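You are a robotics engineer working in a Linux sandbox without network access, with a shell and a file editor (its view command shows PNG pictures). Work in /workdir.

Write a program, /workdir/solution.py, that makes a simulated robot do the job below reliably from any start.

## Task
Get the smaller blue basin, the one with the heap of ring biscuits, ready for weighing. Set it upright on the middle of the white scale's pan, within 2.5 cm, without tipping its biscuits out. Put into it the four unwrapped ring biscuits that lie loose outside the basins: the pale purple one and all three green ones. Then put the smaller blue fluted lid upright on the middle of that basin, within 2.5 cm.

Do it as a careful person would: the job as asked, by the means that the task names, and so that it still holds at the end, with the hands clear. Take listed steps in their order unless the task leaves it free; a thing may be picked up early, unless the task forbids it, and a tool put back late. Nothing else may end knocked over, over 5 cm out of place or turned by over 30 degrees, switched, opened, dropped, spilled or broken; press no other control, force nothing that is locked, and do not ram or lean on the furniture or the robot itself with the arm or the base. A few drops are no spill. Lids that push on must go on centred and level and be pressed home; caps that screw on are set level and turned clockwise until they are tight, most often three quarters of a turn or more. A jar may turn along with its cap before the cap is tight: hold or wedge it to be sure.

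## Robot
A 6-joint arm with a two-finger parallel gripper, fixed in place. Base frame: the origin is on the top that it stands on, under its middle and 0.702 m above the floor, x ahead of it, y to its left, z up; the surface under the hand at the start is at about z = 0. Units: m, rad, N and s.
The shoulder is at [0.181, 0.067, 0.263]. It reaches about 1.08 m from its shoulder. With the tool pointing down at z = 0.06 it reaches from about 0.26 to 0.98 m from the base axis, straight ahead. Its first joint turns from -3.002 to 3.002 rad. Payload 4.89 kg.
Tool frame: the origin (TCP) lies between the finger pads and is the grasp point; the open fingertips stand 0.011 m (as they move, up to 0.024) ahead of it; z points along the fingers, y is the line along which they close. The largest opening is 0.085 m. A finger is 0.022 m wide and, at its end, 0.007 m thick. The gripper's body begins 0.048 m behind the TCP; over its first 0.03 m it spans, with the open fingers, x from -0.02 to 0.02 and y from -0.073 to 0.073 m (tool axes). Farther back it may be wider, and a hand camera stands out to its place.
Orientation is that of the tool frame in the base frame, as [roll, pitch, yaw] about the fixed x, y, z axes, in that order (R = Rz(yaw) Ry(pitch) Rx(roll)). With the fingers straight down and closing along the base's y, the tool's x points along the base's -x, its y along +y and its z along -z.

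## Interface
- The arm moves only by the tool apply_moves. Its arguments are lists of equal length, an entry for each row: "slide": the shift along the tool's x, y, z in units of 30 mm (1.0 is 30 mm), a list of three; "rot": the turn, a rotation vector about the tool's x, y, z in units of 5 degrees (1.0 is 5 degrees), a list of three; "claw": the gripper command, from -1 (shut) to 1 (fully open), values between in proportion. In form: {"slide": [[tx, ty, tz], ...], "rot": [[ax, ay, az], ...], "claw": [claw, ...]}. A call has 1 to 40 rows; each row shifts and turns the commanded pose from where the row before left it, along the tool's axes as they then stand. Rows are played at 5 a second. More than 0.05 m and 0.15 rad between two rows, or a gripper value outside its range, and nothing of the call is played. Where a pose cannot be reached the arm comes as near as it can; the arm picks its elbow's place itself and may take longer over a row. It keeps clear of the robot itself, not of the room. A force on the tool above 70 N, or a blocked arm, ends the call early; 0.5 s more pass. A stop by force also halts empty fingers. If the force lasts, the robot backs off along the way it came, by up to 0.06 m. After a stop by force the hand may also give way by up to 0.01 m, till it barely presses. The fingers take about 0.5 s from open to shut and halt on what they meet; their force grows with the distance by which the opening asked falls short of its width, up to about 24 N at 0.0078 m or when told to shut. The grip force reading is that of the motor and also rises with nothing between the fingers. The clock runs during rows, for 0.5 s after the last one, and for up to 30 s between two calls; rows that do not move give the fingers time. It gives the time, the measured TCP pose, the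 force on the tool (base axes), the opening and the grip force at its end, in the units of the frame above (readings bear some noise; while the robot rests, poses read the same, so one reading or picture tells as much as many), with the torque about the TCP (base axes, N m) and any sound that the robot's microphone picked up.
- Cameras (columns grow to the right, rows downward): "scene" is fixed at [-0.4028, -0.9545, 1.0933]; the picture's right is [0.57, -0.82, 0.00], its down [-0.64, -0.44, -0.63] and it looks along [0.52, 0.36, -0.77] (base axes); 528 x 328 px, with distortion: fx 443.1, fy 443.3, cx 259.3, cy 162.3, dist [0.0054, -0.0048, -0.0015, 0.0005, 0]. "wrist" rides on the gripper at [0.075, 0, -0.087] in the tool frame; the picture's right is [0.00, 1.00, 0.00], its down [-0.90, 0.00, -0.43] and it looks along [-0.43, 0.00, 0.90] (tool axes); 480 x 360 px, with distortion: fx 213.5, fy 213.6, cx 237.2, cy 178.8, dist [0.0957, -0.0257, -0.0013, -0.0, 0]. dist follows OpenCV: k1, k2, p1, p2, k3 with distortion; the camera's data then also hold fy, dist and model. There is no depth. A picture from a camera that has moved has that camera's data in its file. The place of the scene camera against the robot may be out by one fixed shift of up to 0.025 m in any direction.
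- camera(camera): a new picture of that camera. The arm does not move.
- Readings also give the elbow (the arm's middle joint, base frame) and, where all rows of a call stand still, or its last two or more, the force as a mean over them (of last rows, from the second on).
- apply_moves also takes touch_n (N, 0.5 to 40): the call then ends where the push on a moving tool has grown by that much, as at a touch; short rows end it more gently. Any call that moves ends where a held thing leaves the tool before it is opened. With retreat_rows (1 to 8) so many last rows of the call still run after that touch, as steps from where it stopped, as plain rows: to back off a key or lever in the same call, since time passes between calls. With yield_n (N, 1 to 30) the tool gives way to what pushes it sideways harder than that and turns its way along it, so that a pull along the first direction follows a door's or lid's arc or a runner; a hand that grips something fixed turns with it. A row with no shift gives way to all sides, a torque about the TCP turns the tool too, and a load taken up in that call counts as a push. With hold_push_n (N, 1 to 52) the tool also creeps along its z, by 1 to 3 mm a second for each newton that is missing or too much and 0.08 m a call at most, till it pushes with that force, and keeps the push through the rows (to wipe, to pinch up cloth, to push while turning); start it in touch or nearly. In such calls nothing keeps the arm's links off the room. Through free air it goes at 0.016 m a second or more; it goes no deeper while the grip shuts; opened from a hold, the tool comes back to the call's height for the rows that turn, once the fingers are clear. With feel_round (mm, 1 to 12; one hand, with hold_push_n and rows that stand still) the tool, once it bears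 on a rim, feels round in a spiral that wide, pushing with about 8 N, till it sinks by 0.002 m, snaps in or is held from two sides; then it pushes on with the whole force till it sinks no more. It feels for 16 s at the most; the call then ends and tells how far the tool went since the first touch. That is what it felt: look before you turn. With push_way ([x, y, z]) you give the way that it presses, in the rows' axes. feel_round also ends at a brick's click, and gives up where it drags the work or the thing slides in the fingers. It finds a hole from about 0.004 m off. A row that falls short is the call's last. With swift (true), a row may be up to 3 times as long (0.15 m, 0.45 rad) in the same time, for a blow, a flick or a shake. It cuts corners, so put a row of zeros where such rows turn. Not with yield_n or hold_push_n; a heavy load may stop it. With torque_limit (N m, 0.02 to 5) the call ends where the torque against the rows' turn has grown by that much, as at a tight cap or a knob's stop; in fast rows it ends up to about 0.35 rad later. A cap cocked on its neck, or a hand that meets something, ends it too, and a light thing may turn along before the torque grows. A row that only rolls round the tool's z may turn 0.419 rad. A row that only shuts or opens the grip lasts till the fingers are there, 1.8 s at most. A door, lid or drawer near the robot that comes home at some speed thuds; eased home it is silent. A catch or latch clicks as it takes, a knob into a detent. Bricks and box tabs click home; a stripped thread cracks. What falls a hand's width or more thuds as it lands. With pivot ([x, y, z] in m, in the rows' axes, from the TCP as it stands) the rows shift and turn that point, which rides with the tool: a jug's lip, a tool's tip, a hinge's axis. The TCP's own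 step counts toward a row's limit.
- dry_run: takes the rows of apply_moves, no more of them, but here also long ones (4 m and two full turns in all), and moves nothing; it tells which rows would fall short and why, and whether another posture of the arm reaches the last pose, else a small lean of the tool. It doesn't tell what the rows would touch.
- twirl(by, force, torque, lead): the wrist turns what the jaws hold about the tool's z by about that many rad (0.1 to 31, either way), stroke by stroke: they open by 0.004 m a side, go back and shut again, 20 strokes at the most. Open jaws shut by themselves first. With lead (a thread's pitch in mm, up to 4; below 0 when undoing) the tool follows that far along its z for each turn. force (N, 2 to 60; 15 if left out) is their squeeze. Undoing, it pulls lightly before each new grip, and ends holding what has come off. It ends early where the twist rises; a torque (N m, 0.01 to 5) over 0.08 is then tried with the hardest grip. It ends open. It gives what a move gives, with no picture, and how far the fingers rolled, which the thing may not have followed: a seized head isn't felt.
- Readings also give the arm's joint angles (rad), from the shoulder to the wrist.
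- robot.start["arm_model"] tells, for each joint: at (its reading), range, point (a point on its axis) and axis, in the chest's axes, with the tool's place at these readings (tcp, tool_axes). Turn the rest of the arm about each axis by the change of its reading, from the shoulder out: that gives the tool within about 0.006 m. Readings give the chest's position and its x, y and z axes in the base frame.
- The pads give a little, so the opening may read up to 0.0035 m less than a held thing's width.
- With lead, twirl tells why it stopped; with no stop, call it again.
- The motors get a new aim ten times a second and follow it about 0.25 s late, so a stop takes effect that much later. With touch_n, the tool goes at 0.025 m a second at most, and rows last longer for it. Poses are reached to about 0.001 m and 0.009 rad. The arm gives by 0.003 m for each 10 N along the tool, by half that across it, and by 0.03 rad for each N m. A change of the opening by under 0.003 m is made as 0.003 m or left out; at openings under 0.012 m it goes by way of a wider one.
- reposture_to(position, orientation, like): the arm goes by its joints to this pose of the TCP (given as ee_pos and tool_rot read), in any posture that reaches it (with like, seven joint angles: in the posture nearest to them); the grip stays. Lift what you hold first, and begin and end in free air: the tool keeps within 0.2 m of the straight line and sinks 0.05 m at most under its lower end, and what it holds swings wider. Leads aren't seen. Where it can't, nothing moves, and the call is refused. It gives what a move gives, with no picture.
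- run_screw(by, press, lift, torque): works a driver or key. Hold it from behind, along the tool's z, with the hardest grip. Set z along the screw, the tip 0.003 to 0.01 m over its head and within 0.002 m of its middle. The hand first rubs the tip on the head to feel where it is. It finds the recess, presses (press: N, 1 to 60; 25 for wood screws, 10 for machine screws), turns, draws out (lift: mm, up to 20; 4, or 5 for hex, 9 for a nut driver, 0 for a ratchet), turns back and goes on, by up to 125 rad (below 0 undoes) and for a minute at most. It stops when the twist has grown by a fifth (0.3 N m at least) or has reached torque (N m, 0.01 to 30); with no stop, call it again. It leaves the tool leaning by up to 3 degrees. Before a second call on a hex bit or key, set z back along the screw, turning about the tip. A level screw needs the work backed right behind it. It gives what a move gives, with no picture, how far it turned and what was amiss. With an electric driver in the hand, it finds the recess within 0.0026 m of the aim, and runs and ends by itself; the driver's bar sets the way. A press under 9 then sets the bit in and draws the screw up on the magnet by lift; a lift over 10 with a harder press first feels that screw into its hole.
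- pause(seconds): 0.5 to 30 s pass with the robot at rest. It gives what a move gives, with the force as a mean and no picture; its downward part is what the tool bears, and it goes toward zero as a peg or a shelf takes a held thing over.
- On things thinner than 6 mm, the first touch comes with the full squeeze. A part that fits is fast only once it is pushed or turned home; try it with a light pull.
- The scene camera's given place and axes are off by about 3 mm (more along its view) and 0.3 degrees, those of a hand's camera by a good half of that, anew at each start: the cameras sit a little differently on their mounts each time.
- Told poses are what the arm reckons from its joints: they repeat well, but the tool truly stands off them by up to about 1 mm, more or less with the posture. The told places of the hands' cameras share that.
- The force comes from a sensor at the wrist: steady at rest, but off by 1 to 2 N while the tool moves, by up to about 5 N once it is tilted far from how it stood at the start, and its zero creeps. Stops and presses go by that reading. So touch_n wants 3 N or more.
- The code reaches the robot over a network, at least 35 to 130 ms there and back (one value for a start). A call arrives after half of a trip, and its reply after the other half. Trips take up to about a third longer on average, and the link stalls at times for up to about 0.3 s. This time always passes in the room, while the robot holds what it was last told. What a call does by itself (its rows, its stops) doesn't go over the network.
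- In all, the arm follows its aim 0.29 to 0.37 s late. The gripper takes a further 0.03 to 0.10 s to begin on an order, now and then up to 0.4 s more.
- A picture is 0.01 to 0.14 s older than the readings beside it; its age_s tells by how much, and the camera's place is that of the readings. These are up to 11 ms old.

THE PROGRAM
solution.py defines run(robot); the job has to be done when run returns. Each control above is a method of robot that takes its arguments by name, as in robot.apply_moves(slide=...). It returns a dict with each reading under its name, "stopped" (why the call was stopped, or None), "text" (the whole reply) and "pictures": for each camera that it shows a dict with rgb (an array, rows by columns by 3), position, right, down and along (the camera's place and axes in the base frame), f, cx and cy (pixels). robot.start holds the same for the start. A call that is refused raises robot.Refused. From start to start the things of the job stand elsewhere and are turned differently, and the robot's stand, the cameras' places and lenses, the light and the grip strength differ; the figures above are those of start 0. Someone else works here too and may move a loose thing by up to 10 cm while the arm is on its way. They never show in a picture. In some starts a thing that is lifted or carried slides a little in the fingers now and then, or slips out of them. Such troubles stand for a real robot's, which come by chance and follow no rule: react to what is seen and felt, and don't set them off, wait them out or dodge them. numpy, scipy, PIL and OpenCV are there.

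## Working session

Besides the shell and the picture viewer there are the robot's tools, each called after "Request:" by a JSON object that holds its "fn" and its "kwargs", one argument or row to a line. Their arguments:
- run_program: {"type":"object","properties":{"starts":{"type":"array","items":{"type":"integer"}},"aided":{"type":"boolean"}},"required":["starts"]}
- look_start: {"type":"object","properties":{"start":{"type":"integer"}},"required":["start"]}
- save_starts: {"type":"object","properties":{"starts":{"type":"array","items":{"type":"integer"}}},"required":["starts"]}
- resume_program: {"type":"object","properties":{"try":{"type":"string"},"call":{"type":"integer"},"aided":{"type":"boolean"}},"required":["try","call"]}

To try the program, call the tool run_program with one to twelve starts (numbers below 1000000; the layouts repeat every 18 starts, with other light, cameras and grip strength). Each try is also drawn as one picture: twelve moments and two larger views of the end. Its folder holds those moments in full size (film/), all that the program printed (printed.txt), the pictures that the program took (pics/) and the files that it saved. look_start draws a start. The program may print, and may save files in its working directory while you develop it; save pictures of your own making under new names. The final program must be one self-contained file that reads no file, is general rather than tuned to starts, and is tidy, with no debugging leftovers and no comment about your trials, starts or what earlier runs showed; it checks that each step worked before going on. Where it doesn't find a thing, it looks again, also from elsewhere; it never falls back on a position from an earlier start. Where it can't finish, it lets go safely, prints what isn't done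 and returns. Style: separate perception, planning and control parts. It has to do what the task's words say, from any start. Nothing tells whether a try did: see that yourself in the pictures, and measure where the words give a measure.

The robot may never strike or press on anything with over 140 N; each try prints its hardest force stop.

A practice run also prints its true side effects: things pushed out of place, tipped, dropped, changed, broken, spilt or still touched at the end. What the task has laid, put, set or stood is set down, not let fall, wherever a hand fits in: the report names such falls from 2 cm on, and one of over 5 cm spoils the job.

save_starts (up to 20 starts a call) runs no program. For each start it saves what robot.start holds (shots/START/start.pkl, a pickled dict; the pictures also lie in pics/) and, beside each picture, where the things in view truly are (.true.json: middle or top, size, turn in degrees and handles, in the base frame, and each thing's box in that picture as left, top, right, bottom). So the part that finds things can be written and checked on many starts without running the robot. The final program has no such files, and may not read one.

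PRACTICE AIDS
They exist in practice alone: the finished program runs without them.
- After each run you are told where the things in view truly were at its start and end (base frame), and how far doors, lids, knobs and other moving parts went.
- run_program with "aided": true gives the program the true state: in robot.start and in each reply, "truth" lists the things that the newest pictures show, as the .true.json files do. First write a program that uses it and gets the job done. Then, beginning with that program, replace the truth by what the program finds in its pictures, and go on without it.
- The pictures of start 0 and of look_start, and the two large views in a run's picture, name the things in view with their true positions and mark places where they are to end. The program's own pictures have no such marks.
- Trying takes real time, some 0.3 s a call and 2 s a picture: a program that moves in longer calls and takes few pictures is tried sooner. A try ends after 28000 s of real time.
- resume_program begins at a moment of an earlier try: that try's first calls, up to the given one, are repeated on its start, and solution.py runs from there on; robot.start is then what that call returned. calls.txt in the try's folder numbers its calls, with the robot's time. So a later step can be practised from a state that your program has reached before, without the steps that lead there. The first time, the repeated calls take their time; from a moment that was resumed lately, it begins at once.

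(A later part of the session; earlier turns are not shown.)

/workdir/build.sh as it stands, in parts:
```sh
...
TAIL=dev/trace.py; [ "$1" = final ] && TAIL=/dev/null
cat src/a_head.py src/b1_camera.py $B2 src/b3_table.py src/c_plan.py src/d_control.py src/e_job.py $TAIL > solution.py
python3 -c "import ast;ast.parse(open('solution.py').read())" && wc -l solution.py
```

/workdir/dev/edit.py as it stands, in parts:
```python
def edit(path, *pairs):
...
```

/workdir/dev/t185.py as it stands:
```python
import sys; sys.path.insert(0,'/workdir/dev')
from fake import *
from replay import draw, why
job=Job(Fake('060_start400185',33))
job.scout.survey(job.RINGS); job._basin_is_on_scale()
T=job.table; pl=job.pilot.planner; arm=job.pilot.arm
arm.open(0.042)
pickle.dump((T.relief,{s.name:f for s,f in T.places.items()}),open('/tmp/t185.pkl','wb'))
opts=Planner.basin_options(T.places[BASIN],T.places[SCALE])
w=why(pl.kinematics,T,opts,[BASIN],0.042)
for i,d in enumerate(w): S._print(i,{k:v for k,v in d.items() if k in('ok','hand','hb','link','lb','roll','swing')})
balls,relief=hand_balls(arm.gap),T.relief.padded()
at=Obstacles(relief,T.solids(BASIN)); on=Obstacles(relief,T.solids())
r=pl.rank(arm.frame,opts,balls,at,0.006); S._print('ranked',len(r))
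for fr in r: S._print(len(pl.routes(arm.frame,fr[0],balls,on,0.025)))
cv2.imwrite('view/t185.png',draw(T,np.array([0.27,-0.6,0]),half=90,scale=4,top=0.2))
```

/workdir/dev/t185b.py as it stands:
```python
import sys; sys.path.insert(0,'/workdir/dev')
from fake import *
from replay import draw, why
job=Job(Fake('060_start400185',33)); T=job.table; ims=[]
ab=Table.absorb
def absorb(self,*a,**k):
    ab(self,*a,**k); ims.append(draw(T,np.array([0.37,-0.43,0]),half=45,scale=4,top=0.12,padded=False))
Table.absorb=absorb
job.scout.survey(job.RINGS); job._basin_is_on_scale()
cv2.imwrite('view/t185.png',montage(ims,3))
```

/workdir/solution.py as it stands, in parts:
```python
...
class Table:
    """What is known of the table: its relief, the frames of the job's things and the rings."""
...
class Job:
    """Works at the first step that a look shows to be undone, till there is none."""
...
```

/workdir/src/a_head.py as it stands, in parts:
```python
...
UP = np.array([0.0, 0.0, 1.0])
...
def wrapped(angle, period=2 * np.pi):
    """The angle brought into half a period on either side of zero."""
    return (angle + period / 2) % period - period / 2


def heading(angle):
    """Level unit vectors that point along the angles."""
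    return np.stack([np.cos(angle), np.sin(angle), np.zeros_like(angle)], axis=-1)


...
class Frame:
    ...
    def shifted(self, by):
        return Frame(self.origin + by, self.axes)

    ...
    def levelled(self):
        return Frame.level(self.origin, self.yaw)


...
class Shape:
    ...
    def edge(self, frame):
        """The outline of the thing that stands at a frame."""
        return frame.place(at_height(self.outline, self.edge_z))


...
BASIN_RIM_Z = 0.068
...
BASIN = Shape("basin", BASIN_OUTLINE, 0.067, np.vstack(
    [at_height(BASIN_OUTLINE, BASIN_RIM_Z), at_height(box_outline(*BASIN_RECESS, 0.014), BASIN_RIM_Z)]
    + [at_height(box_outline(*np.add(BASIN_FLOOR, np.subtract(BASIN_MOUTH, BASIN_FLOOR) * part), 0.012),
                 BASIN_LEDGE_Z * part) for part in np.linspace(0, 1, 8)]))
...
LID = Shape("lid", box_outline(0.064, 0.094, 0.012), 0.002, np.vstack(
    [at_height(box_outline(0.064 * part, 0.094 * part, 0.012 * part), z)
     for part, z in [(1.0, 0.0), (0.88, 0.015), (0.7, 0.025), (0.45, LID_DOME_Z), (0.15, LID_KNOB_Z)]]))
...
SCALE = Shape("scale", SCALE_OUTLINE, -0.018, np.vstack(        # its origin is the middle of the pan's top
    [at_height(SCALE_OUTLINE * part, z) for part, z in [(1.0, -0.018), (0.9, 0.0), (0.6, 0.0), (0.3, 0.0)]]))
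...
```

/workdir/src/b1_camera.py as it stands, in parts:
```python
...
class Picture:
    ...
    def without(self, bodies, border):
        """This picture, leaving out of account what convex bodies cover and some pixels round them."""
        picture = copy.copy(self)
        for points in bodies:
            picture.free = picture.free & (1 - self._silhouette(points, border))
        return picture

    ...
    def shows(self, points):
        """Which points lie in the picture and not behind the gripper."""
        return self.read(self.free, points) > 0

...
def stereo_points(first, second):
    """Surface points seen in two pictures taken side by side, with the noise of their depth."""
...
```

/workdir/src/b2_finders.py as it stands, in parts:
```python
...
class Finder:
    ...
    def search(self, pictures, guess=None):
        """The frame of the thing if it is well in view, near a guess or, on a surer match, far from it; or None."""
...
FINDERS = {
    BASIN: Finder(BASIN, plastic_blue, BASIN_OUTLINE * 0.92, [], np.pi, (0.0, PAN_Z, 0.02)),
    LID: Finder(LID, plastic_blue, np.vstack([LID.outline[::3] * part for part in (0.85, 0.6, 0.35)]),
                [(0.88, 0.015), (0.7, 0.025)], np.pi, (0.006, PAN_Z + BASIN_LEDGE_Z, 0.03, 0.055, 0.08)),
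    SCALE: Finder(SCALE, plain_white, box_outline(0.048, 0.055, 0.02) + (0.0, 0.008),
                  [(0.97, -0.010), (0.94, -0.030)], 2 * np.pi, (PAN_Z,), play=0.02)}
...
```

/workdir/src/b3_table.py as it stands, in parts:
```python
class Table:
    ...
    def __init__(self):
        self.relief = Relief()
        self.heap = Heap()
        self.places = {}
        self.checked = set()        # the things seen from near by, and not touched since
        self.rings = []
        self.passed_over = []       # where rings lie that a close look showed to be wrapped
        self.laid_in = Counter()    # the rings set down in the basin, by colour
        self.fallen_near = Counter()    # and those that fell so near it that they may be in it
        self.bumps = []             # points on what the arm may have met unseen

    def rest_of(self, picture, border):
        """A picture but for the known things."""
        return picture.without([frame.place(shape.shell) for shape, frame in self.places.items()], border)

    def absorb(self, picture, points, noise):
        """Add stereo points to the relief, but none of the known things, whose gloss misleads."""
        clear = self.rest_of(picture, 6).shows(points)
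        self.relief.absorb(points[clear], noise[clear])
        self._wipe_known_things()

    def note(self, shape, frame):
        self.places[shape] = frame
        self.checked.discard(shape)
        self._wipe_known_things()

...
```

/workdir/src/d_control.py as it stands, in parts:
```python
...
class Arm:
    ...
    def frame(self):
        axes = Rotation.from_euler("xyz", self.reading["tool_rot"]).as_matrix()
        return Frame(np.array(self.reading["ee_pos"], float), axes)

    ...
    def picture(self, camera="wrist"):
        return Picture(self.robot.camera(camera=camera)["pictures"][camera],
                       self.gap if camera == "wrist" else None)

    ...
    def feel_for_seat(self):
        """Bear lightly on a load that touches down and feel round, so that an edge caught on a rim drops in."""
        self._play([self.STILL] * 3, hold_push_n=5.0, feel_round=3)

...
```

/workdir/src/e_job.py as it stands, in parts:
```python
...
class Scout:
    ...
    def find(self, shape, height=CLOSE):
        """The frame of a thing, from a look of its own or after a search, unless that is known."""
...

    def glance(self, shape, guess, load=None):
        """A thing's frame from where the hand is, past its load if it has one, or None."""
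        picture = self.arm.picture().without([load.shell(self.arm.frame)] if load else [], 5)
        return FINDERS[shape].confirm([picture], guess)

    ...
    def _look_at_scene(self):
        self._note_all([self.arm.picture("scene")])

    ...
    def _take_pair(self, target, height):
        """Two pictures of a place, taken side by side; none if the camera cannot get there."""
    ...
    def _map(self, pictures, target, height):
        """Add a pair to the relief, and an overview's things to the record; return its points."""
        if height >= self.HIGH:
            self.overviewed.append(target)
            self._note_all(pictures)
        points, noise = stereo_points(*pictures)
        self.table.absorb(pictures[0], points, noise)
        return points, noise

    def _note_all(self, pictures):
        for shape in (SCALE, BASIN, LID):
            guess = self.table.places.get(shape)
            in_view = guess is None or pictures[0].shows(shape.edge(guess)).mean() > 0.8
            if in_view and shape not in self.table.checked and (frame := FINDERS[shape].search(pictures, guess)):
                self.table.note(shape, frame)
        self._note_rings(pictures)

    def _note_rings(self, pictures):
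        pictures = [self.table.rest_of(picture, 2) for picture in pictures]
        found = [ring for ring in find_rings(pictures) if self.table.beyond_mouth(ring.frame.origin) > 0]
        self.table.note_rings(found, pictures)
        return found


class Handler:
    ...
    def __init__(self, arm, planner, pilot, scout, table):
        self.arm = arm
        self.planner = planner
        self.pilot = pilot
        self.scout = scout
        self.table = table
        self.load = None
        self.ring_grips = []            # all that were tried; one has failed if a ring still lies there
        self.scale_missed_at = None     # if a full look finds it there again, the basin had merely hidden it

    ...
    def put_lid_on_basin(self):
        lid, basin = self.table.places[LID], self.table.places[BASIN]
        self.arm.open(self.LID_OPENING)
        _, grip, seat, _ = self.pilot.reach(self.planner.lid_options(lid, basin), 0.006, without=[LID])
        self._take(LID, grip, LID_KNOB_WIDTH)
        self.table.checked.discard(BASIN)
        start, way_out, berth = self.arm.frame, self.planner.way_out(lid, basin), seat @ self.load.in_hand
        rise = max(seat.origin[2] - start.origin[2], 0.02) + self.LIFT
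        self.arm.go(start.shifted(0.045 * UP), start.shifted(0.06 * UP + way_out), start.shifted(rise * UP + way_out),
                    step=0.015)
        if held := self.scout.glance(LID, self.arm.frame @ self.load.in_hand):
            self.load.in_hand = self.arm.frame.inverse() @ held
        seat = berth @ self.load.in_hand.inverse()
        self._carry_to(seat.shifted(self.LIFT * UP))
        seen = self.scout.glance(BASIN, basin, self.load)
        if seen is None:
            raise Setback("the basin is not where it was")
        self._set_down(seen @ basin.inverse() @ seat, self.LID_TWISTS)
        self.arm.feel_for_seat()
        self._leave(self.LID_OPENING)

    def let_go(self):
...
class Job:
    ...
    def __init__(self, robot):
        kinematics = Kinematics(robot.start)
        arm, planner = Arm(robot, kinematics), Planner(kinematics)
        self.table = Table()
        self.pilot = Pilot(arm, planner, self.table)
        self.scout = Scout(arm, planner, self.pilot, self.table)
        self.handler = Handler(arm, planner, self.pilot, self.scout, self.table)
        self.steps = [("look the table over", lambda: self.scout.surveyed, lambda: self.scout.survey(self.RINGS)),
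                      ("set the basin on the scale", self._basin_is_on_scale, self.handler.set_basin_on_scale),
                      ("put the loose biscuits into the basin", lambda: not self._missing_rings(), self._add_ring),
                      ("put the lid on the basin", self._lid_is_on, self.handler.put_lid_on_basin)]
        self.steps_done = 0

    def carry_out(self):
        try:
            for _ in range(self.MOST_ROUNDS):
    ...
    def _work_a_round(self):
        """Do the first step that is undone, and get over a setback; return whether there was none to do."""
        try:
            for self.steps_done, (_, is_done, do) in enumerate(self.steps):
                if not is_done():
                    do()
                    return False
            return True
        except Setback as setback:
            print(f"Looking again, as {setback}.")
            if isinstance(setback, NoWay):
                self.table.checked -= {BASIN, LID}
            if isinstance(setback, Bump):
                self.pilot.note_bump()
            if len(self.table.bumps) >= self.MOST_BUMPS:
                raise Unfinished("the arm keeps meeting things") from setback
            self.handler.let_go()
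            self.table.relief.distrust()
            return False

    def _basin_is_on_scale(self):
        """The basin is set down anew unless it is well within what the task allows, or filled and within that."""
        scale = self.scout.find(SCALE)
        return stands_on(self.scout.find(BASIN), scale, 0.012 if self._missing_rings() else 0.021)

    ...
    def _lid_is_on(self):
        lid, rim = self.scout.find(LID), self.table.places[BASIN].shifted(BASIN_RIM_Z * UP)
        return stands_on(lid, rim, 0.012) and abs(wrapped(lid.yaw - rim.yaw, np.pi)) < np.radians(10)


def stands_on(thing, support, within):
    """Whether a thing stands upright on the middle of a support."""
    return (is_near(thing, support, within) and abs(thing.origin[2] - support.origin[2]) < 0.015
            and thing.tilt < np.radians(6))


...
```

View /workdir/view/t185.png

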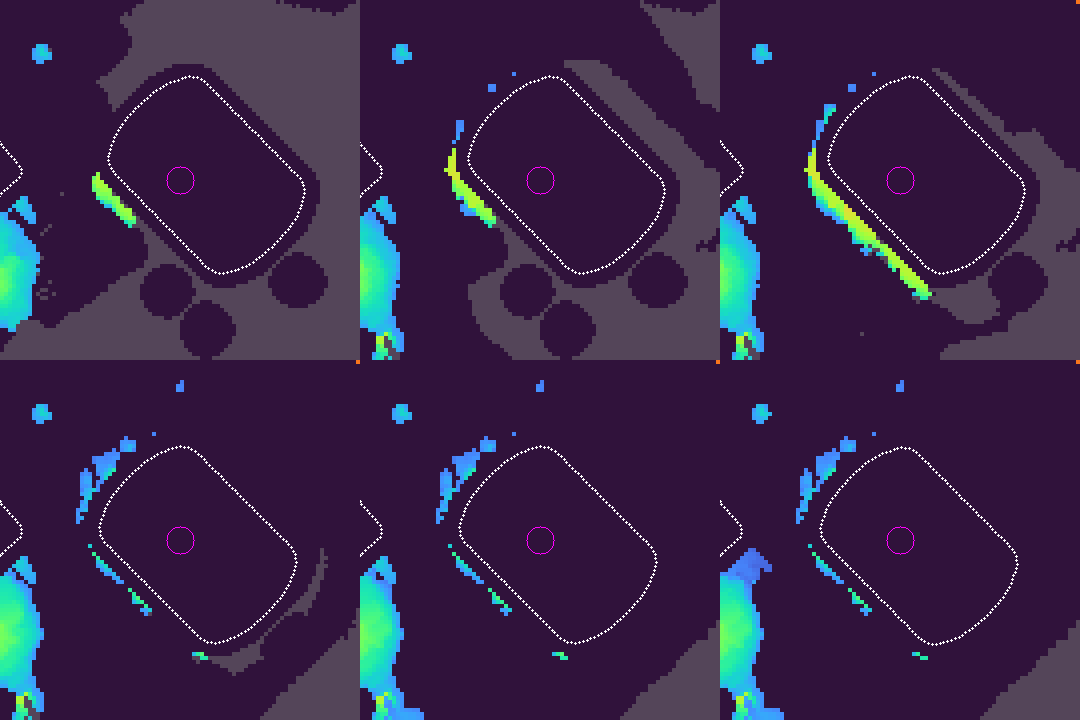

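```bash
cd /workdir && cat src/b2_finders.py
```

```text
def ramp(values, low, high):
    """Zero up to low, one from high on, and in proportion between them."""
    return np.clip((values - low) / (high - low), 0, 1)


def blur(image, sigma):
    return cv2.GaussianBlur(image.astype(np.float32), (0, 0), sigma)


def plastic_blue(rgb):
    """How much colours are like the basin's and lid's, gloss included; the sheet's blue is deeper."""
    red, green, blue = np.moveaxis(rgb + 1, -1, 0)
    matt = ramp(green / blue, 0.44, 0.52) * ramp(1 - red / blue, 0.2, 0.35) * ramp(blue, 35, 55)
    return np.maximum(matt * ramp(blue / green, 1.0, 1.1), ramp(green, 170, 200) * ramp(blue / red, 1.0, 1.1))


def plain_white(rgb):
    """How much colours are like the pan's, in the light or in the shade."""
    least, most = rgb.min(axis=-1), rgb.max(axis=-1) + 1
    return ramp(least / most, 0.62, 0.74) * ramp(least, 25, 45)


class TopView:
    """A picture redrawn as seen from straight over a plane, on a grid round the plane's origin."""

    def __init__(self, picture, plane, reach, cell):
        self.plane, self.cell, self.middle = plane, cell, int(reach / cell)
        steps = np.arange(-self.middle, self.middle + 1) * cell
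        self.points = plane.place(np.stack(np.broadcast_arrays(steps[:, None], steps, 0.0), axis=-1))
        fineness = cell * picture.focal[0] / norm(plane.origin - picture.camera.origin)
        self.rgb = picture.sample(blur(picture.rgb, max(0.3, 0.4 * fineness)), picture.project(self.points))
        self.seen = ndimage.binary_erosion(picture.shows(self.points)).astype(np.float32)

    def gather(self, image, offsets, weights=1.0):
        """For each cell, the weighted mean of an image at offsets in the plane from that cell."""
        cells = np.round(offsets[:, :2] / self.cell).astype(int)
        half = np.abs(cells).max()
        kernel = np.zeros((2 * half + 1, 2 * half + 1), np.float32)
        np.add.at(kernel, tuple((cells + half).T), weights / len(cells))
        return cv2.filter2D(image.astype(np.float32), -1, kernel, borderType=cv2.BORDER_CONSTANT)


def edge_directions(rgb, sigma):
    """The cosine and sine of twice the direction across edges, fading to zero where there is none."""
    levels = np.log(blur(rgb, sigma) + 15)
    first, second = np.gradient(levels, axis=(0, 1))
    a, b, c = (blur(product.sum(axis=-1), sigma) for product in (first * first, second * second, first * second))
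    return np.stack([a - b, 2 * c], axis=-1) / (a + b + 0.012 ** 2)[..., None]


class Finder:
    """Finds a thing by its outline and colour: roughly in a top view, then by fitting its edges."""
    GOOD_MATCH = 0.6
    SURE_MATCH = 0.8

    def __init__(self, shape, colour, face, profile, period, levels, play=1.0):
        self.shape = shape
        self.colour = colour
        self.face = face            # points at the outline's height where that colour shows
        self.period = period        # the turn after which the thing looks the same
        self.levels = levels        # heights that its origin is likely to have
        self.leeway = np.array([0.02, 0.02, 0.002 * play, 0.01 * play, 0.01 * play, 0.2])   # of shift and turn
        self.contours = np.array([at_height(shape.outline * part, z) for part, z in [(1, shape.edge_z), *profile]])
        along = np.roll(shape.outline, -1, axis=0) - np.roll(shape.outline, 1, axis=0)
        self.facing = np.arctan2(-along[:, 0], along[:, 1])

    def confirm(self, pictures, guess, reach=0.02, least_seen=0.15):
        """The thing's frame within some reach of a guess, or None; a part of it in view will do."""
        guess = guess.levelled()
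        roughs = self._rough_frames(pictures[0], guess, reach, 0.002, np.radians(np.arange(-16, 17, 2)))
        frames = [self._fit(pictures, rough) for rough in [guess, *roughs]]
        scores = [self._match(pictures, frame, least_seen) - 3 * norm(frame.origin - guess.origin) for frame in frames]
        best = frames[np.argmax(scores)]
        return best if self._match(pictures, best, least_seen) > self.GOOD_MATCH else None

    def search(self, pictures, guess=None):
        """The frame of the thing if it is well in view, near a guess or, on a surer match, far from it; or None."""
        frame = guess and self.confirm(pictures, guess, 0.04, 0.6)
        best = self._match(pictures, frame, 0.6) if frame else self.GOOD_MATCH
        for level in self.levels:
            if best > self.SURE_MATCH:
                break
            plane = Frame.level(pictures[0].view_middle() + level * UP, 0.0)
            for rough in self._rough_frames(pictures[0], plane, 0.7, 0.005, np.arange(0, self.period, np.radians(5))):
                fitted = self._fit(pictures, rough)
                match = self._match(pictures, fitted, 0.6)
                if match > best and (match > self.SURE_MATCH or guess is None or is_near(fitted, guess, 0.15)):
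                    best, frame = match, fitted
        return frame

    def _rough_frames(self, picture, plane, reach, cell, yaws):
        """The best few frames in a plane, within some reach of its origin and turned by one of the yaws."""
        size = norm(self.shape.outline).max()
        view = TopView(picture, plane.backed_off(-self.shape.edge_z), reach + size, cell)
        directions = edge_directions(view.rgb, 0.7) * view.seen[..., None]
        colour = self.colour(view.rgb) * view.seen
        scores = []
        for yaw in yaws:
            turned = Frame.level(np.zeros(3), yaw)
            edge, face = self.shape.edge(turned), turned.place(at_height(self.face, 0.0))
            twice = 2 * (yaw + self.facing)
            agreement = (view.gather(directions[..., 0], edge, np.cos(twice))
                         + view.gather(directions[..., 1], edge, np.sin(twice)))
            share = view.gather(colour, face) / (view.gather(view.seen, face) + 0.01)
            scores.append(agreement / (view.gather(view.seen, edge) + 0.2) * share ** 3)
        scores = np.array(scores) * (norm(view.points - view.plane.origin) < reach)
        peaks = np.argwhere((scores == ndimage.maximum_filter(scores, 5)) & (scores > max(0.2, 0.7 * scores.max())))
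        peaks = sorted(peaks, key=lambda peak: -scores[tuple(peak)])[:3]
        return [plane @ Frame.level([(i - view.middle) * cell, (j - view.middle) * cell, 0], yaws[k])
                for k, i, j in peaks]

    def _silhouette(self, picture, frame):
        """The thing's own points that bound it in a picture and are in view, their pixels, and the way out."""
        pixels = picture.project(frame.place(self.contours))
        along = np.roll(pixels[0], -1, axis=0) - np.roll(pixels[0], 1, axis=0)
        outward = along[:, ::-1] * (-1, 1) / (norm(along)[:, None] + 1e-9)
        outermost = np.sum(pixels * outward, axis=-1).argmax(axis=0), np.arange(len(outward))
        in_view = picture.shows(frame.place(self.contours[outermost]))
        return self.contours[outermost][in_view], pixels[outermost][in_view], outward[in_view]

    def _fit(self, pictures, rough):
        """Move a frame till its outline lies on the pictures' edges, and no more than that needs."""
        def moved(change):
            return rough @ Frame(change[:3], turn(change[3:]))

        def misfit(change, targets):
            gaps = [np.sum((picture.project(moved(change).place(points)) - pixels) * outward, axis=1)
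                    for picture, points, pixels, outward in targets]
            return np.concatenate(gaps + [change / self.leeway / 3] * 9)

        change = np.zeros(6)
        for span in (0.007, 0.004, 0.002):
            targets = [(picture, *self._edges_near(picture, moved(change), span)) for picture in pictures]
            change = least_squares(misfit, change, args=(targets,), loss="soft_l1", f_scale=0.5, max_nfev=12,
                                   x_scale=(1, 1, 1, 10, 10, 10)).x
        frame = moved(change)
        return frame.levelled() if frame.tilt < np.radians(3) else frame

    def _edges_near(self, picture, frame, span):
        """The silhouette, with each pixel moved onto the likeliest edge within a span of it."""
        points, pixels, outward = self._silhouette(picture, frame)
        reach = max(2.0, span * picture.focal[0] / norm(frame.origin - picture.camera.origin))
        offsets = np.arange(-reach - 3, reach + 1.1, 0.25)
        profiles = picture.sample(blur(picture.rgb, 0.7), pixels[:, None] + offsets[:, None] * outward[:, None])
        steps = profiles[:, 12:-4] - profiles[:, 8:-8]
        strength = np.sqrt(norm(steps)) * (0.2 + self.colour(profiles[:, :-16]))
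        best = offsets[10:-6][(strength * np.exp(-0.5 * (offsets[10:-6] / reach) ** 2)).argmax(axis=1)]
        return points, pixels + best[:, None] * outward, outward

    def _match(self, pictures, frame, least_seen):
        """From zero to one, how well the pictures show the thing at a frame."""
        agreements, colours = [], []
        for picture in pictures:
            _, pixels, outward = self._silhouette(picture, frame)
            directions = picture.sample(edge_directions(picture.rgb, 0.8), pixels[:, None])[:, 0]
            twice = 2 * np.arctan2(outward[:, 0], outward[:, 1])
            agreements += list(np.sum(directions * heading(twice)[:, :2], axis=1))
            face = frame.place(at_height(self.face, self.shape.edge_z))
            colours += list(self.colour(picture.read(picture.rgb, face[picture.shows(face)]).astype(float)))
        if len(agreements) < least_seen * len(pictures) * len(self.facing) or not colours:
            return 0.0
        return np.mean(agreements) * np.mean(colours) ** 3


FINDERS = {
    BASIN: Finder(BASIN, plastic_blue, BASIN_OUTLINE * 0.92, [], np.pi, (0.0, PAN_Z, 0.02)),
    LID: Finder(LID, plastic_blue, np.vstack([LID.outline[::3] * part for part in (0.85, 0.6, 0.35)]),
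                [(0.88, 0.015), (0.7, 0.025)], np.pi, (0.006, PAN_Z + BASIN_LEDGE_Z, 0.03, 0.055, 0.08)),
    SCALE: Finder(SCALE, plain_white, box_outline(0.048, 0.055, 0.02) + (0.0, 0.008),
                  [(0.97, -0.010), (0.94, -0.030)], 2 * np.pi, (PAN_Z,), play=0.02)}


@dataclass(eq=False)
class Ring:
    """A ring biscuit as seen; a doubt under one says that it is unwrapped."""
    frame: Frame
    colour: str
    doubt: float
    width: float = RING_WIDTHS["green"]

    @property
    def bare(self):
        return self.doubt < 1

    def distance(self, place):
        return norm((self.frame.origin - place)[:2])


def paleness(rgb):
    return np.log(rgb.min(axis=-1) + 20.0)


def pale_spots(picture, height):
    """The places at a height where something of a ring's size is paler than most of what is round it."""
    plane = Frame.level(picture.view_middle() + height * UP, 0.0)
    view = TopView(picture, plane, min(0.8, 2.2 * picture.camera.origin[2]), 0.002)
    pale = paleness(view.rgb)
    steps = [(view.gather(pale, np.vstack([sector * 0.010, sector * 0.013])) - view.gather(pale, sector * 0.024))
             * (view.gather(view.seen, sector * 0.024) > 0.99)
             for sector in heading(np.arange(24) * np.pi / 12).reshape(8, 3, 3)]
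    score = np.sort(steps, axis=0)[2] * view.seen
    return view.points[(score == ndimage.maximum_filter(score, 11)) & (score > 0.3)]


class Spokes:
    """A picture read along level spokes from the middle of a pale spot, to tell what lies there."""
    ANGLES = np.arange(32) * np.pi / 16
    RADII = np.arange(0, 0.0451, 0.0005)

    def __init__(self, picture, spot):
        self.middle = spot
        image = blur(picture.rgb, 0.3)
        for _ in range(3):
            points = self.middle + heading(self.ANGLES)[:, None] * self.RADII[:, None]
            self.rgb, self.seen = picture.sample(image, picture.project(points)), picture.shows(points)
            self.whole = self.seen[:, self._band(0.012, 0.027)].all(axis=1)
            shift_x, shift_y, self.radius = self._fit_outline()
            self.middle = self.middle + (shift_x, shift_y, 0)
        self.sight = (self.middle - picture.camera.origin) / (self.middle - picture.camera.origin)[2]
        self.pale = paleness(self.rgb)
        self.body = self.pale[:, self._band(0.008, 0.013)].mean(axis=1)
        self.hole = np.median(self.body) - self.pale[:, self._band(0, 0.005)].min()
        self.tint = np.log(np.median(self.rgb[:, self._band(0.008, 0.014)], axis=(0, 1)) + 1)

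    def _band(self, inner, outer):
        return (self.RADII >= inner) & (self.RADII <= outer)

    def _fit_outline(self):
        """The shift of the middle and the radius of the slight oval at which the paleness ends."""
        fall = -ndimage.gaussian_filter1d(self.rgb.min(axis=-1), 2, axis=1, order=1)
        edges = self.RADII[(fall * np.exp(-0.5 * ((self.RADII - RING_RADIUS) / 0.007) ** 2)).argmax(axis=1)]
        waves = np.column_stack([heading(self.ANGLES)[:, :2], np.ones(32), heading(2 * self.ANGLES)[:, :2]])
        stiffness, fit = np.diag([0.01, 0.01, 0.01, 4, 4]), np.array([0, 0, RING_RADIUS, 0, 0])
        for _ in range(6):
            weighted = waves.T * self.whole / np.hypot(1, (waves @ fit - edges) / 0.0007)
            fit = np.linalg.solve(weighted @ waves + stiffness, weighted @ edges)
        return fit[:3]

    @property
    def is_ring(self):
        """Whether this is an evenly pale thing of a ring's size with a hole."""
        return (self.whole.mean() > 0.6 and abs(self.radius - RING_RADIUS) < 0.004 and self.hole > 0.25
                and np.ptp(np.percentile(self.body[self.whole], [10, 90])) < 0.6 and np.ptp(self.tint) < 0.4)

    @property
    def colour(self):
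        red, green, blue = self.tint
        return "green" if green - (red + blue) / 2 > 0.02 else "purple"

    @property
    def width(self):
        """Too narrow a grip would crush a ring, so for the smaller width colour and outline must agree."""
        return RING_WIDTHS[self.colour] if self.radius < RING_RADIUS else max(RING_WIDTHS.values())

    @property
    def doubt(self):
        """Film lightens a ring's hole, glints round it, and there pales the table against the ring and the rest."""
        pale = self.pale - np.median(self.body)
        streaks = ndimage.white_tophat(np.exp(pale), size=(3, 1), mode="wrap")
        glints = np.percentile(streaks[self.whole][:, self._band(0.022, 0.034)].max(axis=1), 75)
        skirt = pale[self.whole][:, self._band(0.022, 0.027)].mean(axis=1)
        table = np.where(self.seen, pale, np.inf)[self.whole][:, self._band(0.0265, 0.045)].min(axis=1)
        return 2.1 - 0.85 * self.hole + 6.3 * glints + 1.3 * (np.median(skirt) + np.median(skirt - table))


def find_rings(pictures, level=TABLE_Z):
    """The rings in one picture, taken to lie at a level, or in a pair, which tells their own."""
    rings = []
    for spot in pale_spots(pictures[0], level + RING.edge_z):
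        first = Spokes(pictures[0], spot)
        if not first.is_ring:
            continue
        middle = first.middle
        if len(pictures) > 1 and (second := Spokes(pictures[1], middle)).is_ring:
            parting = first.sight - second.sight
            rise = (second.middle - first.middle) @ parting / (parting @ parting)
            middle = middle + first.sight * rise
        rings.append(Ring(Frame.level(middle - RING.edge_z * UP, 0.0), first.colour, first.doubt, first.width))
    return rings


class Heap:
    """The relief of the biscuits in the basin, in the basin's frame."""

    def __init__(self):
        self.relief = Relief()

    @classmethod
    def seen(cls, basin, picture, points, noise):
        heap, local = cls(), basin.local(points)
        red, _, blue = picture.read(picture.rgb, points).T
        biscuit = (outside_box(local, BASIN_MOUTH) < 0) & (local[:, 2] < BASIN_RIM_Z + 0.02) & (red > 0.62 * blue)
        heap.relief.absorb(local[biscuit], noise[biscuit])
        return heap
```

```bash
cd /workdir && cat dev/edit.py faults.sh build.sh && python3 - <<'EOF'
import sys; sys.path.insert(0,'/workdir/dev')
from edit import edit
edit('src/e_job.py',
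('''    def glance(self, shape, guess, load=None):
''','''    def look_round(self, shape):
        """Map a thing's surroundings from its four sides, to see the table that its edge hides from above."""
        sides = heading(np.arange(4) * np.pi / 2) * (*shape.halves + 0.04, 0)
        for place in self.table.places[shape].levelled().place(sides):
            if pictures := self._take_pair(place, self.CLOSE):
                self._map(pictures, place, self.CLOSE)

    def glance(self, shape, guess, load=None):
'''),
('''        """Add a pair to the relief, and an overview's things to the record; return its points."""
        if height >= self.HIGH:
            self.overviewed.append(target)
            self._note_all(pictures)
        points, noise = stereo_points(*pictures)
        self.table.absorb(pictures[0], points, noise)
        return points, noise

    def _note_all(self, pictures):
        for shape in (SCALE, BASIN, LID):
            guess = self.table.places.get(shape)
            in_view = guess is None or pictures[0].shows(shape.edge(guess)).mean() > 0.8
            if in_view and shape not in self.table.checked and (frame := FINDERS[shape].search(pictures, guess)):
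                self.table.note(shape, frame)
        self._note_rings(pictures)
''','''        """Add a pair to the relief, and an overview's things to the record; return its points."""
        if height >= self.HIGH:
            self.overviewed.append(target)
            self._note_all(pictures)
        points, noise = stereo_points(*pictures)
        self.table.absorb(pictures[0], points, noise)
        return points, noise

    def _note_all(self, pictures, roughly=False):
        for shape in (SCALE, BASIN, LID):
            guess = self.table.places.get(shape)
            in_view = guess is None or pictures[0].shows(shape.edge(guess)).mean() > 0.8
            if in_view and shape not in self.table.checked and (frame := FINDERS[shape].search(pictures, guess)):
                self.table.note(shape, frame, roughly)
        self._note_rings(pictures)
'''),
('''        self._note_all([self.arm.picture("scene")])''','''        self._note_all([self.arm.picture("scene")], roughly=True)'''),
('''        self.steps_done = 0

    def carry_out''','''        self.steps_done = 0
        self.found_no_way = False

    def carry_out'''),
('''        try:
            for self.steps_done, (_, is_done, do) in enumerate(self.steps):
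''','''        try:
            if self.found_no_way:
                self._look_for_a_way()
            for self.steps_done, (_, is_done, do) in enumerate(self.steps):
'''),
('''            if isinstance(setback, NoWay):
                self.table.checked -= {BASIN, LID}
''','''            self.found_no_way = isinstance(setback, NoWay)
'''),
('''    def _basin_is_on_scale(self):
''','''    def _look_for_a_way(self):
        """What seems to bar the way may be a fault of the record, so the things are looked at anew."""
        self.table.checked -= {BASIN, LID}
        self.scout.find(BASIN)
        self.scout.look_round(BASIN)
        self.found_no_way = False

    def _basin_is_on_scale(self):
'''),
('''        lid, rim = self.scout.find(LID), self.table.places[BASIN].shifted(BASIN_RIM_Z * UP)
        return stands_on(lid, rim, 0.012) and abs(wrapped(lid.yaw - rim.yaw, np.pi)) < np.radians(10)
''','''        """A lid that is askew by more than its seat allows has caught on the rim, and is worth two more tries."""
        lid, rim = self.scout.find(LID), self.table.places[BASIN].shifted(BASIN_RIM_Z * UP)
        most_skew = np.radians(2.2 if self.handler.lid_settings < 3 else 10)
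        return stands_on(lid, rim, 0.012) and abs(wrapped(lid.yaw - rim.yaw, np.pi)) < most_skew
'''),
('''        self.scale_missed_at = None ''','''        self.lid_settings = 0
        self.scale_missed_at = None '''),
('''        self.arm.feel_for_seat()
''','''        self.arm.feel_for_seat()
        self.lid_settings += 1
'''),
)
edit('src/b3_table.py',
('''        self.rings = []
        self.passed_over''','''        self.rough = set()          # those seen from afar only, whose places may be centimetres out
        self.rings = []
        self.passed_over'''),
('''        clear = self.rest_of(picture, 6).shows(points)
''','''        rough = [frame.place(shape.shell) for shape, frame in self.places.items() if shape in self.rough]
        clear = self.rest_of(picture, 6).without(rough, 20).shows(points)
'''),
('''    def note(self, shape, frame):
        self.places[shape] = frame
        self.checked.discard(shape)
''','''    def note(self, shape, frame, roughly=False):
        self.places[shape] = frame
        self.checked.discard(shape)
        self.rough = self.rough | {shape} if roughly else self.rough - {shape}
'''))
EOF
./build.sh dev && python3 dev/t185b.py && cp view/t185.png view/t185c.png && python3 dev/t185.py | grep -E "^(4|6|7|12|15) |ranked|^[0-9]+$" | cut -c1-200
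```

```text
def edit(path, *pairs):
    s=open(path).read()
    for a,b in pairs:
        if isinstance(a,tuple):
            i=s.index(a[0]); j=s.index(a[1],i) if a[1] else len(s); s=s[:i]+b+s[j:]
        else:
            assert s.count(a)==1,(path,a,s.count(a)); s=s.replace(a,b)
    open(path,'w').write(s)
#!/bin/bash
# faults.sh COUNT kind...
cd /workdir; n=$1; shift; ./build.sh dev; cat dev/faults.py >> solution.py
echo "FAULT_COUNT = $n; FAULT_KINDS = '$*'.split()" >> solution.py
#!/bin/bash
# build.sh truth | dev | final
cd /workdir
B2=src/b2_finders.py; [ "$1" = truth ] && B2="src/b2_finders.py dev/b2_truth.py"
TAIL=dev/trace.py; [ "$1" = final ] && TAIL=/dev/null
cat src/a_head.py src/b1_camera.py $B2 src/b3_table.py src/c_plan.py src/d_control.py src/e_job.py $TAIL > solution.py
python3 -c "import ast;ast.parse(open('solution.py').read())" && wc -l solution.py
1797 solution.py
4 {'ok': array([ True,  True,  True,  True]), 'roll': array([1.4, 1.3, 2.5, 2.5]), 'hand': array([0.066, 0.01 , 0.02 , 0.076]), 'hb': array([2, 3, 0, 2]), 'link': array([0.087, 0.087, 0.087, 0.087]), 
6 {'ok': array([ True,  True,  True,  True]), 'roll': array([ 1.4,  1.3, -0.1, -0. ]), 'hand': array([0.066, 0.01 , 0.02 , 0.076]), 'hb': array([2, 3, 2, 0]), 'link': array([0.087, 0.087, 0.087, 0.087
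7 {'ok': array([ True,  True,  True,  True]), 'roll': array([ 1.4,  1.3, -1.9, -2. ]), 'hand': array([0.066, 0.01 , 0.023, 0.072]), 'hb': array([2, 3, 2, 0]), 'link': array([0.087, 0.087, 0.087, 0.087
12 {'ok': array([ True,  True,  True,  True]), 'roll': array([-1.8, -1.8, -0.6, -0.7]), 'hand': array([0.066, 0.01 , 0.02 , 0.076]), 'hb': array([1, 0, 3, 1]), 'link': array([0.087, 0.087, 0.087, 0.08
15 {'ok': array([ True,  True,  True,  True]), 'roll': array([-1.8, -1.8,  1.2,  1.2]), 'hand': array([0.066, 0.01 , 0.023, 0.072]), 'hb': array([1, 0, 1, 3]), 'link': array([0.087, 0.087, 0.087, 0.08
ranked 5
7
7
7
7
7
```

View /workdir/view/t185c.png

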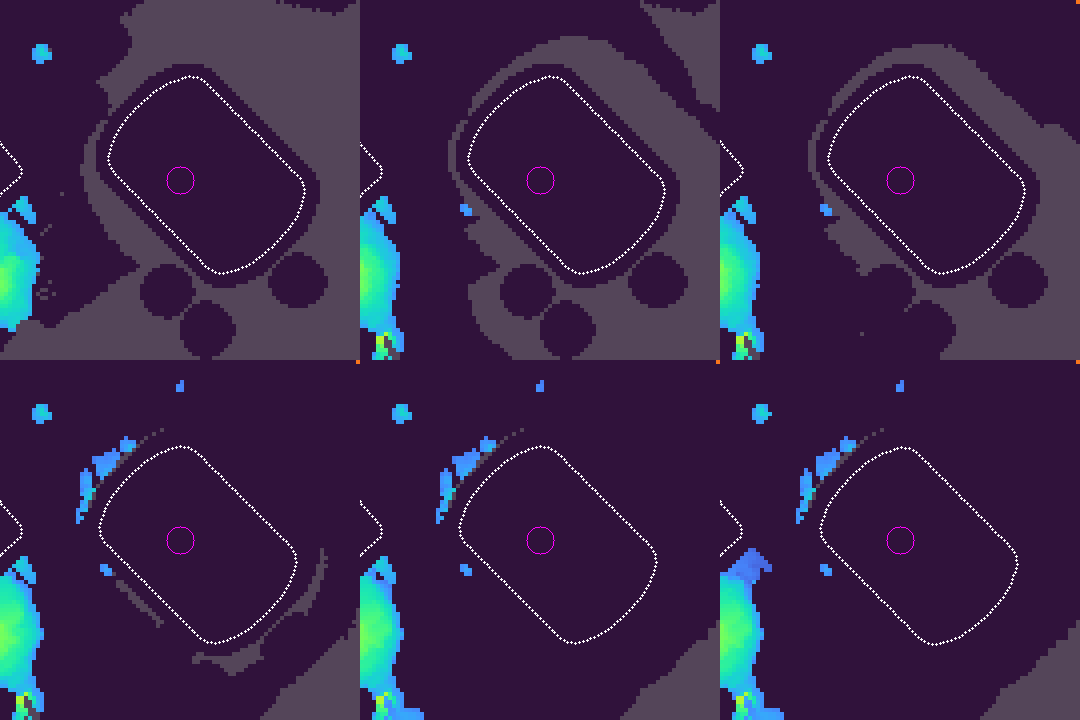

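```bash
cd /workdir && cat > dev/fault2.py <<'EOF'

_note2 = Table.note
Table.note = lambda self, shape, frame, roughly=False: _note2(self, shape, frame)
_lid_is_on2 = Job._lid_is_on
Job._lid_is_on = lambda self: _lid_is_on2(self) and self.handler.lid_settings > 1
EOF
./build.sh dev && cat dev/fault2.py >> solution.py
```

```text
1797 solution.py
```

Request:
{"fn": "run_program", "kwargs": {
  "starts": [400185,400223,12],
  "aided": true
}}

```text
start 400185: the program ran to its end; ended at 460 s after 301 calls; force stops 0; side effects: none; picture: runs/062_start400185/film.png
truly, at the start (base frame, m): small serving basin middle [0.379, -0.406, 0.034], turned 135.0 degrees; scale pan top [0.16, -0.8, 0.043], turned 16.0 degrees; ring biscuit middle [0.512, -0.29, 0.007], turned -2.0 degrees; ring biscuit middle [0.526, -0.455, 0.008], turned -49.0 degrees; ring biscuit middle [0.211, -0.535, 0.014], turned 8.0 degrees; ring biscuit middle [0.575, -0.407, 0.008], turned 113.0 degrees; small fluted lid middle [0.335, -0.73, 0.028], turned 132.0 degrees; rubber scrap middle [0.165, -0.637, 0.008], turned 135.0 degrees; four-ring packet middle [0.406, -0.622, 0.012], turned 128.0 degrees; ring biscuit middle [0.317, -0.427, 0.019], turned -38.0 degrees; digital scale middle [0.164, -0.815, 0.024], turned 16.0 degrees; ring biscuit middle [0.376, -0.429, 0.03], turned 149.0 degrees; ring biscuit middle [0.361, -0.452, 0.011], turned -28.0 degrees; ring biscuit middle [0.349, -0.404, 0.026], turned -145.0 degrees; crumpled film bag middle [0.096, -0.424, 0.008], its own corners [[0.086, -0.357, 0.008], [0.032, -0.401, 0.009], [0.101, -0.487, 0.007], [0.156, -0.443, 0.007]], 100% lying open; ring biscuit middle [0.335, -0.412, 0.011], turned 32.0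 degrees
truly, at the end (base frame, m): small serving basin middle [0.154, -0.808, 0.077], turned -164.0 degrees; small fluted lid middle [0.153, -0.807, 0.125], turned -162.0 degrees; digital scale middle [0.163, -0.816, 0.024], turned 16.0 degrees; scale tare key middle [0.234, -0.874, 0.033], slid to -0.0 (shut 0.0, open 0.002); rubber scrap middle [0.165, -0.637, 0.008], turned 135.0 degrees; wallet flap middle [0.009, -0.807, 0.026], turned to -0.0 degrees (shut 0.0, open 175.0); paper receipt middle [0.007, -0.777, 0.019], its own corners [[0.048, -0.759, 0.019], [0.017, -0.733, 0.019], [-0.035, -0.795, 0.019], [-0.004, -0.82, 0.019]], 100% lying open; leather wallet middle [0.005, -0.81, 0.013], turned 132.0 degrees; ring biscuit packet middle [0.034, -0.925, 0.015], turned 144.0 degrees; ring biscuit packet middle [0.045, -0.965, 0.026], turned -171.0 degrees; ring biscuit packet middle [-0.016, -0.927, 0.023], turned -172.0 degrees; phone neck holder middle [0.175, -1.073, 0.015], turned 135.0 degrees; four-ring packet middle [0.408, -0.62, 0.012], turned 131.0 degrees; full carrier bag middle [0.518, -0.65, 0.029], turned 123.0 degrees; ring biscuit packet middle [-0.033, -1.001, 0.045], turned -128.0 degrees; ring biscuit packet middle [-0.029, -0.99, 0.029], turned 169.0 degrees
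truly, parts that move: scale tare key slides from 0 (shut) to 2 (open) mm: -0 at the start, -0 to -0 on the way, -0 at the end; scale power key slides from 0 (shut) to 2 (open) mm: -0 at the start, -0 to -0 on the way, -0 at the end; wallet flap turns from 0 (shut) to 175 (open) degrees: -0 at the start, -0 to -0 on the way, -0 at the end
Looking again, as there is no clear way for the arm.
Looking again, as the grip was 0.1 N at 0.033 m, on a thing 0.036 m wide.
Looking again, as the grip was 0.0 N at 0.033 m, on a thing 0.036 m wide.
The job is done.
calls 301 time 460.4 cpu 45.8

start 400223: the program ran to its end; ended at 377 s after 244 calls; force stops 0; side effects: none; picture: runs/062_start400223/film.png
truly, at the start (base frame, m): small serving basin middle [0.343, -0.371, 0.034], turned 135.0 degrees; scale pan top [0.124, -0.765, 0.043], turned 16.0 degrees; ring biscuit middle [0.422, -0.504, 0.007], turned 22.0 degrees; ring biscuit middle [0.522, -0.413, 0.008], turned 39.0 degrees; ring biscuit middle [0.106, -0.537, 0.014], turned 170.0 degrees; ring biscuit middle [0.57, -0.345, 0.008], turned 178.0 degrees; small fluted lid middle [0.3, -0.695, 0.028], turned 132.0 degrees; rubber scrap middle [0.129, -0.602, 0.008], turned 135.0 degrees; digital scale middle [0.129, -0.78, 0.024], turned 16.0 degrees; paper receipt middle [-0.029, -0.742, 0.019], its own corners [[0.012, -0.724, 0.019], [-0.018, -0.698, 0.019], [-0.07, -0.759, 0.019], [-0.039, -0.785, 0.019]], 100% lying open; wallet flap middle [-0.027, -0.772, 0.026], turned to -0.0 degrees (shut 0.0, open 175.0); leather wallet middle [-0.03, -0.775, 0.013], turned 132.0 degrees; large fluted lid middle [-0.272, -0.564, 0.27], turned 126.0 degrees; scale tare key middle [0.199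, -0.838, 0.033], slid to -0.0 (shut 0.0, open 0.002); scale power key middle [0.1, -0.867, 0.033], slid to -0.0 (shut 0.0, open 0.002); crumpled film bag middle [0.06, -0.389, 0.008], its own corners [[0.051, -0.322, 0.008], [-0.004, -0.366, 0.009], [0.066, -0.452, 0.007], [0.12, -0.408, 0.007]], 100% lying open
truly, at the end (base frame, m): small serving basin middle [0.121, -0.768, 0.077], turned -165.0 degrees; small fluted lid middle [0.121, -0.767, 0.125], turned -164.0 degrees; digital scale middle [0.128, -0.78, 0.024], turned 16.0 degrees; scale tare key middle [0.199, -0.838, 0.033], slid to -0.0 (shut 0.0, open 0.002); rubber scrap middle [0.129, -0.602, 0.008], turned 135.0 degrees; wallet flap middle [-0.027, -0.772, 0.026], turned to -0.0 degrees (shut 0.0, open 175.0); paper receipt middle [-0.029, -0.742, 0.019], its own corners [[0.012, -0.724, 0.019], [-0.018, -0.698, 0.019], [-0.07, -0.759, 0.019], [-0.039, -0.785, 0.019]], 100% lying open; ring biscuit packet middle [-0.002, -0.889, 0.015], turned 144.0 degrees; ring biscuit packet middle [0.01, -0.93, 0.026], turned -171.0 degrees; ring biscuit packet middle [-0.051, -0.891, 0.023], turned -172.0 degrees; ring biscuit packet middle [-0.073, -0.857, 0.023], turned 173.0 degrees; four-ring packet middle [0.372, -0.585, 0.012], turned 131.0 degrees; phone neck holder middle [0.14, -1.038, 0.015], turned 135.0 degrees; full carrier bag middle [0.481, -0.616, 0.029], turned 123.0 degrees; ring biscuit packet middle [-0.068, -0.965, 0.045], turned -128.0 degrees; ring biscuit packet middle [-0.064, -0.955, 0.029], turned 169.0 degrees
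truly, parts that move: wallet flap turns from 0 (shut) to 175 (open) degrees: -0 at the start, -0 to -0 on the way, -0 at the end; scale tare key slides from 0 (shut) to 2 (open) mm: -0 at the start, -0 to -0 on the way, -0 at the end; scale power key slides from 0 (shut) to 2 (open) mm: -0 at the start, -0 to -0 on the way, -0 at the end
The job is done.
calls 244 time 376.8 cpu 36.2

start 12: the program ran to its end; ended at 380 s after 247 calls; force stops 0; side effects: none; picture: runs/062_start12/film.png
truly, at the start (base frame, m): small serving basin middle [0.379, -0.406, 0.034], turned 135.0 degrees; scale pan top [0.16, -0.8, 0.043], turned 16.0 degrees; ring biscuit middle [0.573, -0.364, 0.007], turned 44.0 degrees; ring biscuit middle [0.667, -0.753, 0.008], turned 114.0 degrees; ring biscuit middle [0.21, -0.497, 0.014], turned -89.0 degrees; ring biscuit middle [0.521, -0.462, 0.008], turned -122.0 degrees; small fluted lid middle [0.335, -0.73, 0.028], turned 132.0 degrees; ring biscuit middle [0.376, -0.429, 0.03], turned 149.0 degrees; ring biscuit middle [0.42, -0.403, 0.025], turned 81.0 degrees; ring biscuit middle [0.394, -0.415, 0.017], turned -118.0 degrees; ring biscuit middle [0.349, -0.404, 0.026], turned -145.0 degrees; ring biscuit middle [0.428, -0.388, 0.011], turned 129.0 degrees; ring biscuit middle [0.361, -0.452, 0.011], turned -28.0 degrees; ring biscuit middle [0.369, -0.397, 0.011], turned -74.0 degrees; ring biscuit middle [0.317, -0.427, 0.019], turned -38.0 degrees; ring biscuit middle [0.335, -0.412, 0.011], turned 32.0 degrees
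truly, at the end (base frame, m): small serving basin middle [0.158, -0.809, 0.077], turned -166.0 degrees; small fluted lid middle [0.159, -0.809, 0.125], turned -165.0 degrees; scale tare key middle [0.234, -0.874, 0.033], slid to -0.0 (shut 0.0, open 0.002); digital scale middle [0.163, -0.816, 0.024], turned 16.0 degrees; wallet flap middle [0.009, -0.807, 0.026], turned to -0.0 degrees (shut 0.0, open 175.0); rubber scrap middle [0.165, -0.637, 0.008], turned 135.0 degrees; ring biscuit packet middle [0.034, -0.925, 0.015], turned 144.0 degrees; ring biscuit packet middle [0.045, -0.965, 0.026], turned -171.0 degrees; paper receipt middle [0.007, -0.777, 0.019], its own corners [[0.048, -0.759, 0.019], [0.017, -0.733, 0.019], [-0.035, -0.795, 0.019], [-0.004, -0.82, 0.019]], 100% lying open; leather wallet middle [0.005, -0.81, 0.013], turned 132.0 degrees; phone neck holder middle [0.175, -1.073, 0.015], turned 135.0 degrees; ring biscuit packet middle [-0.016, -0.927, 0.023], turned -172.0 degrees; four-ring packet middle [0.408, -0.62, 0.012], turned 131.0 degrees; full carrier bag middle [0.517, -0.651, 0.029], turned 123.0 degrees; ring biscuit packet middle [-0.001, -1.092, 0.015], turned 149.0 degrees
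truly, parts that move: scale tare key slides from 0 (shut) to 2 (open) mm: -0 at the start, -0 to -0 on the way, -0 at the end; scale power key slides from 0 (shut) to 2 (open) mm: -0 at the start, -0 to -0 on the way, -0 at the end; wallet flap turns from 0 (shut) to 175 (open) degrees: -0 at the start, -0 to -0 on the way, -0 at the end
The job is done.
calls 247 time 380.3 cpu 49.3
```

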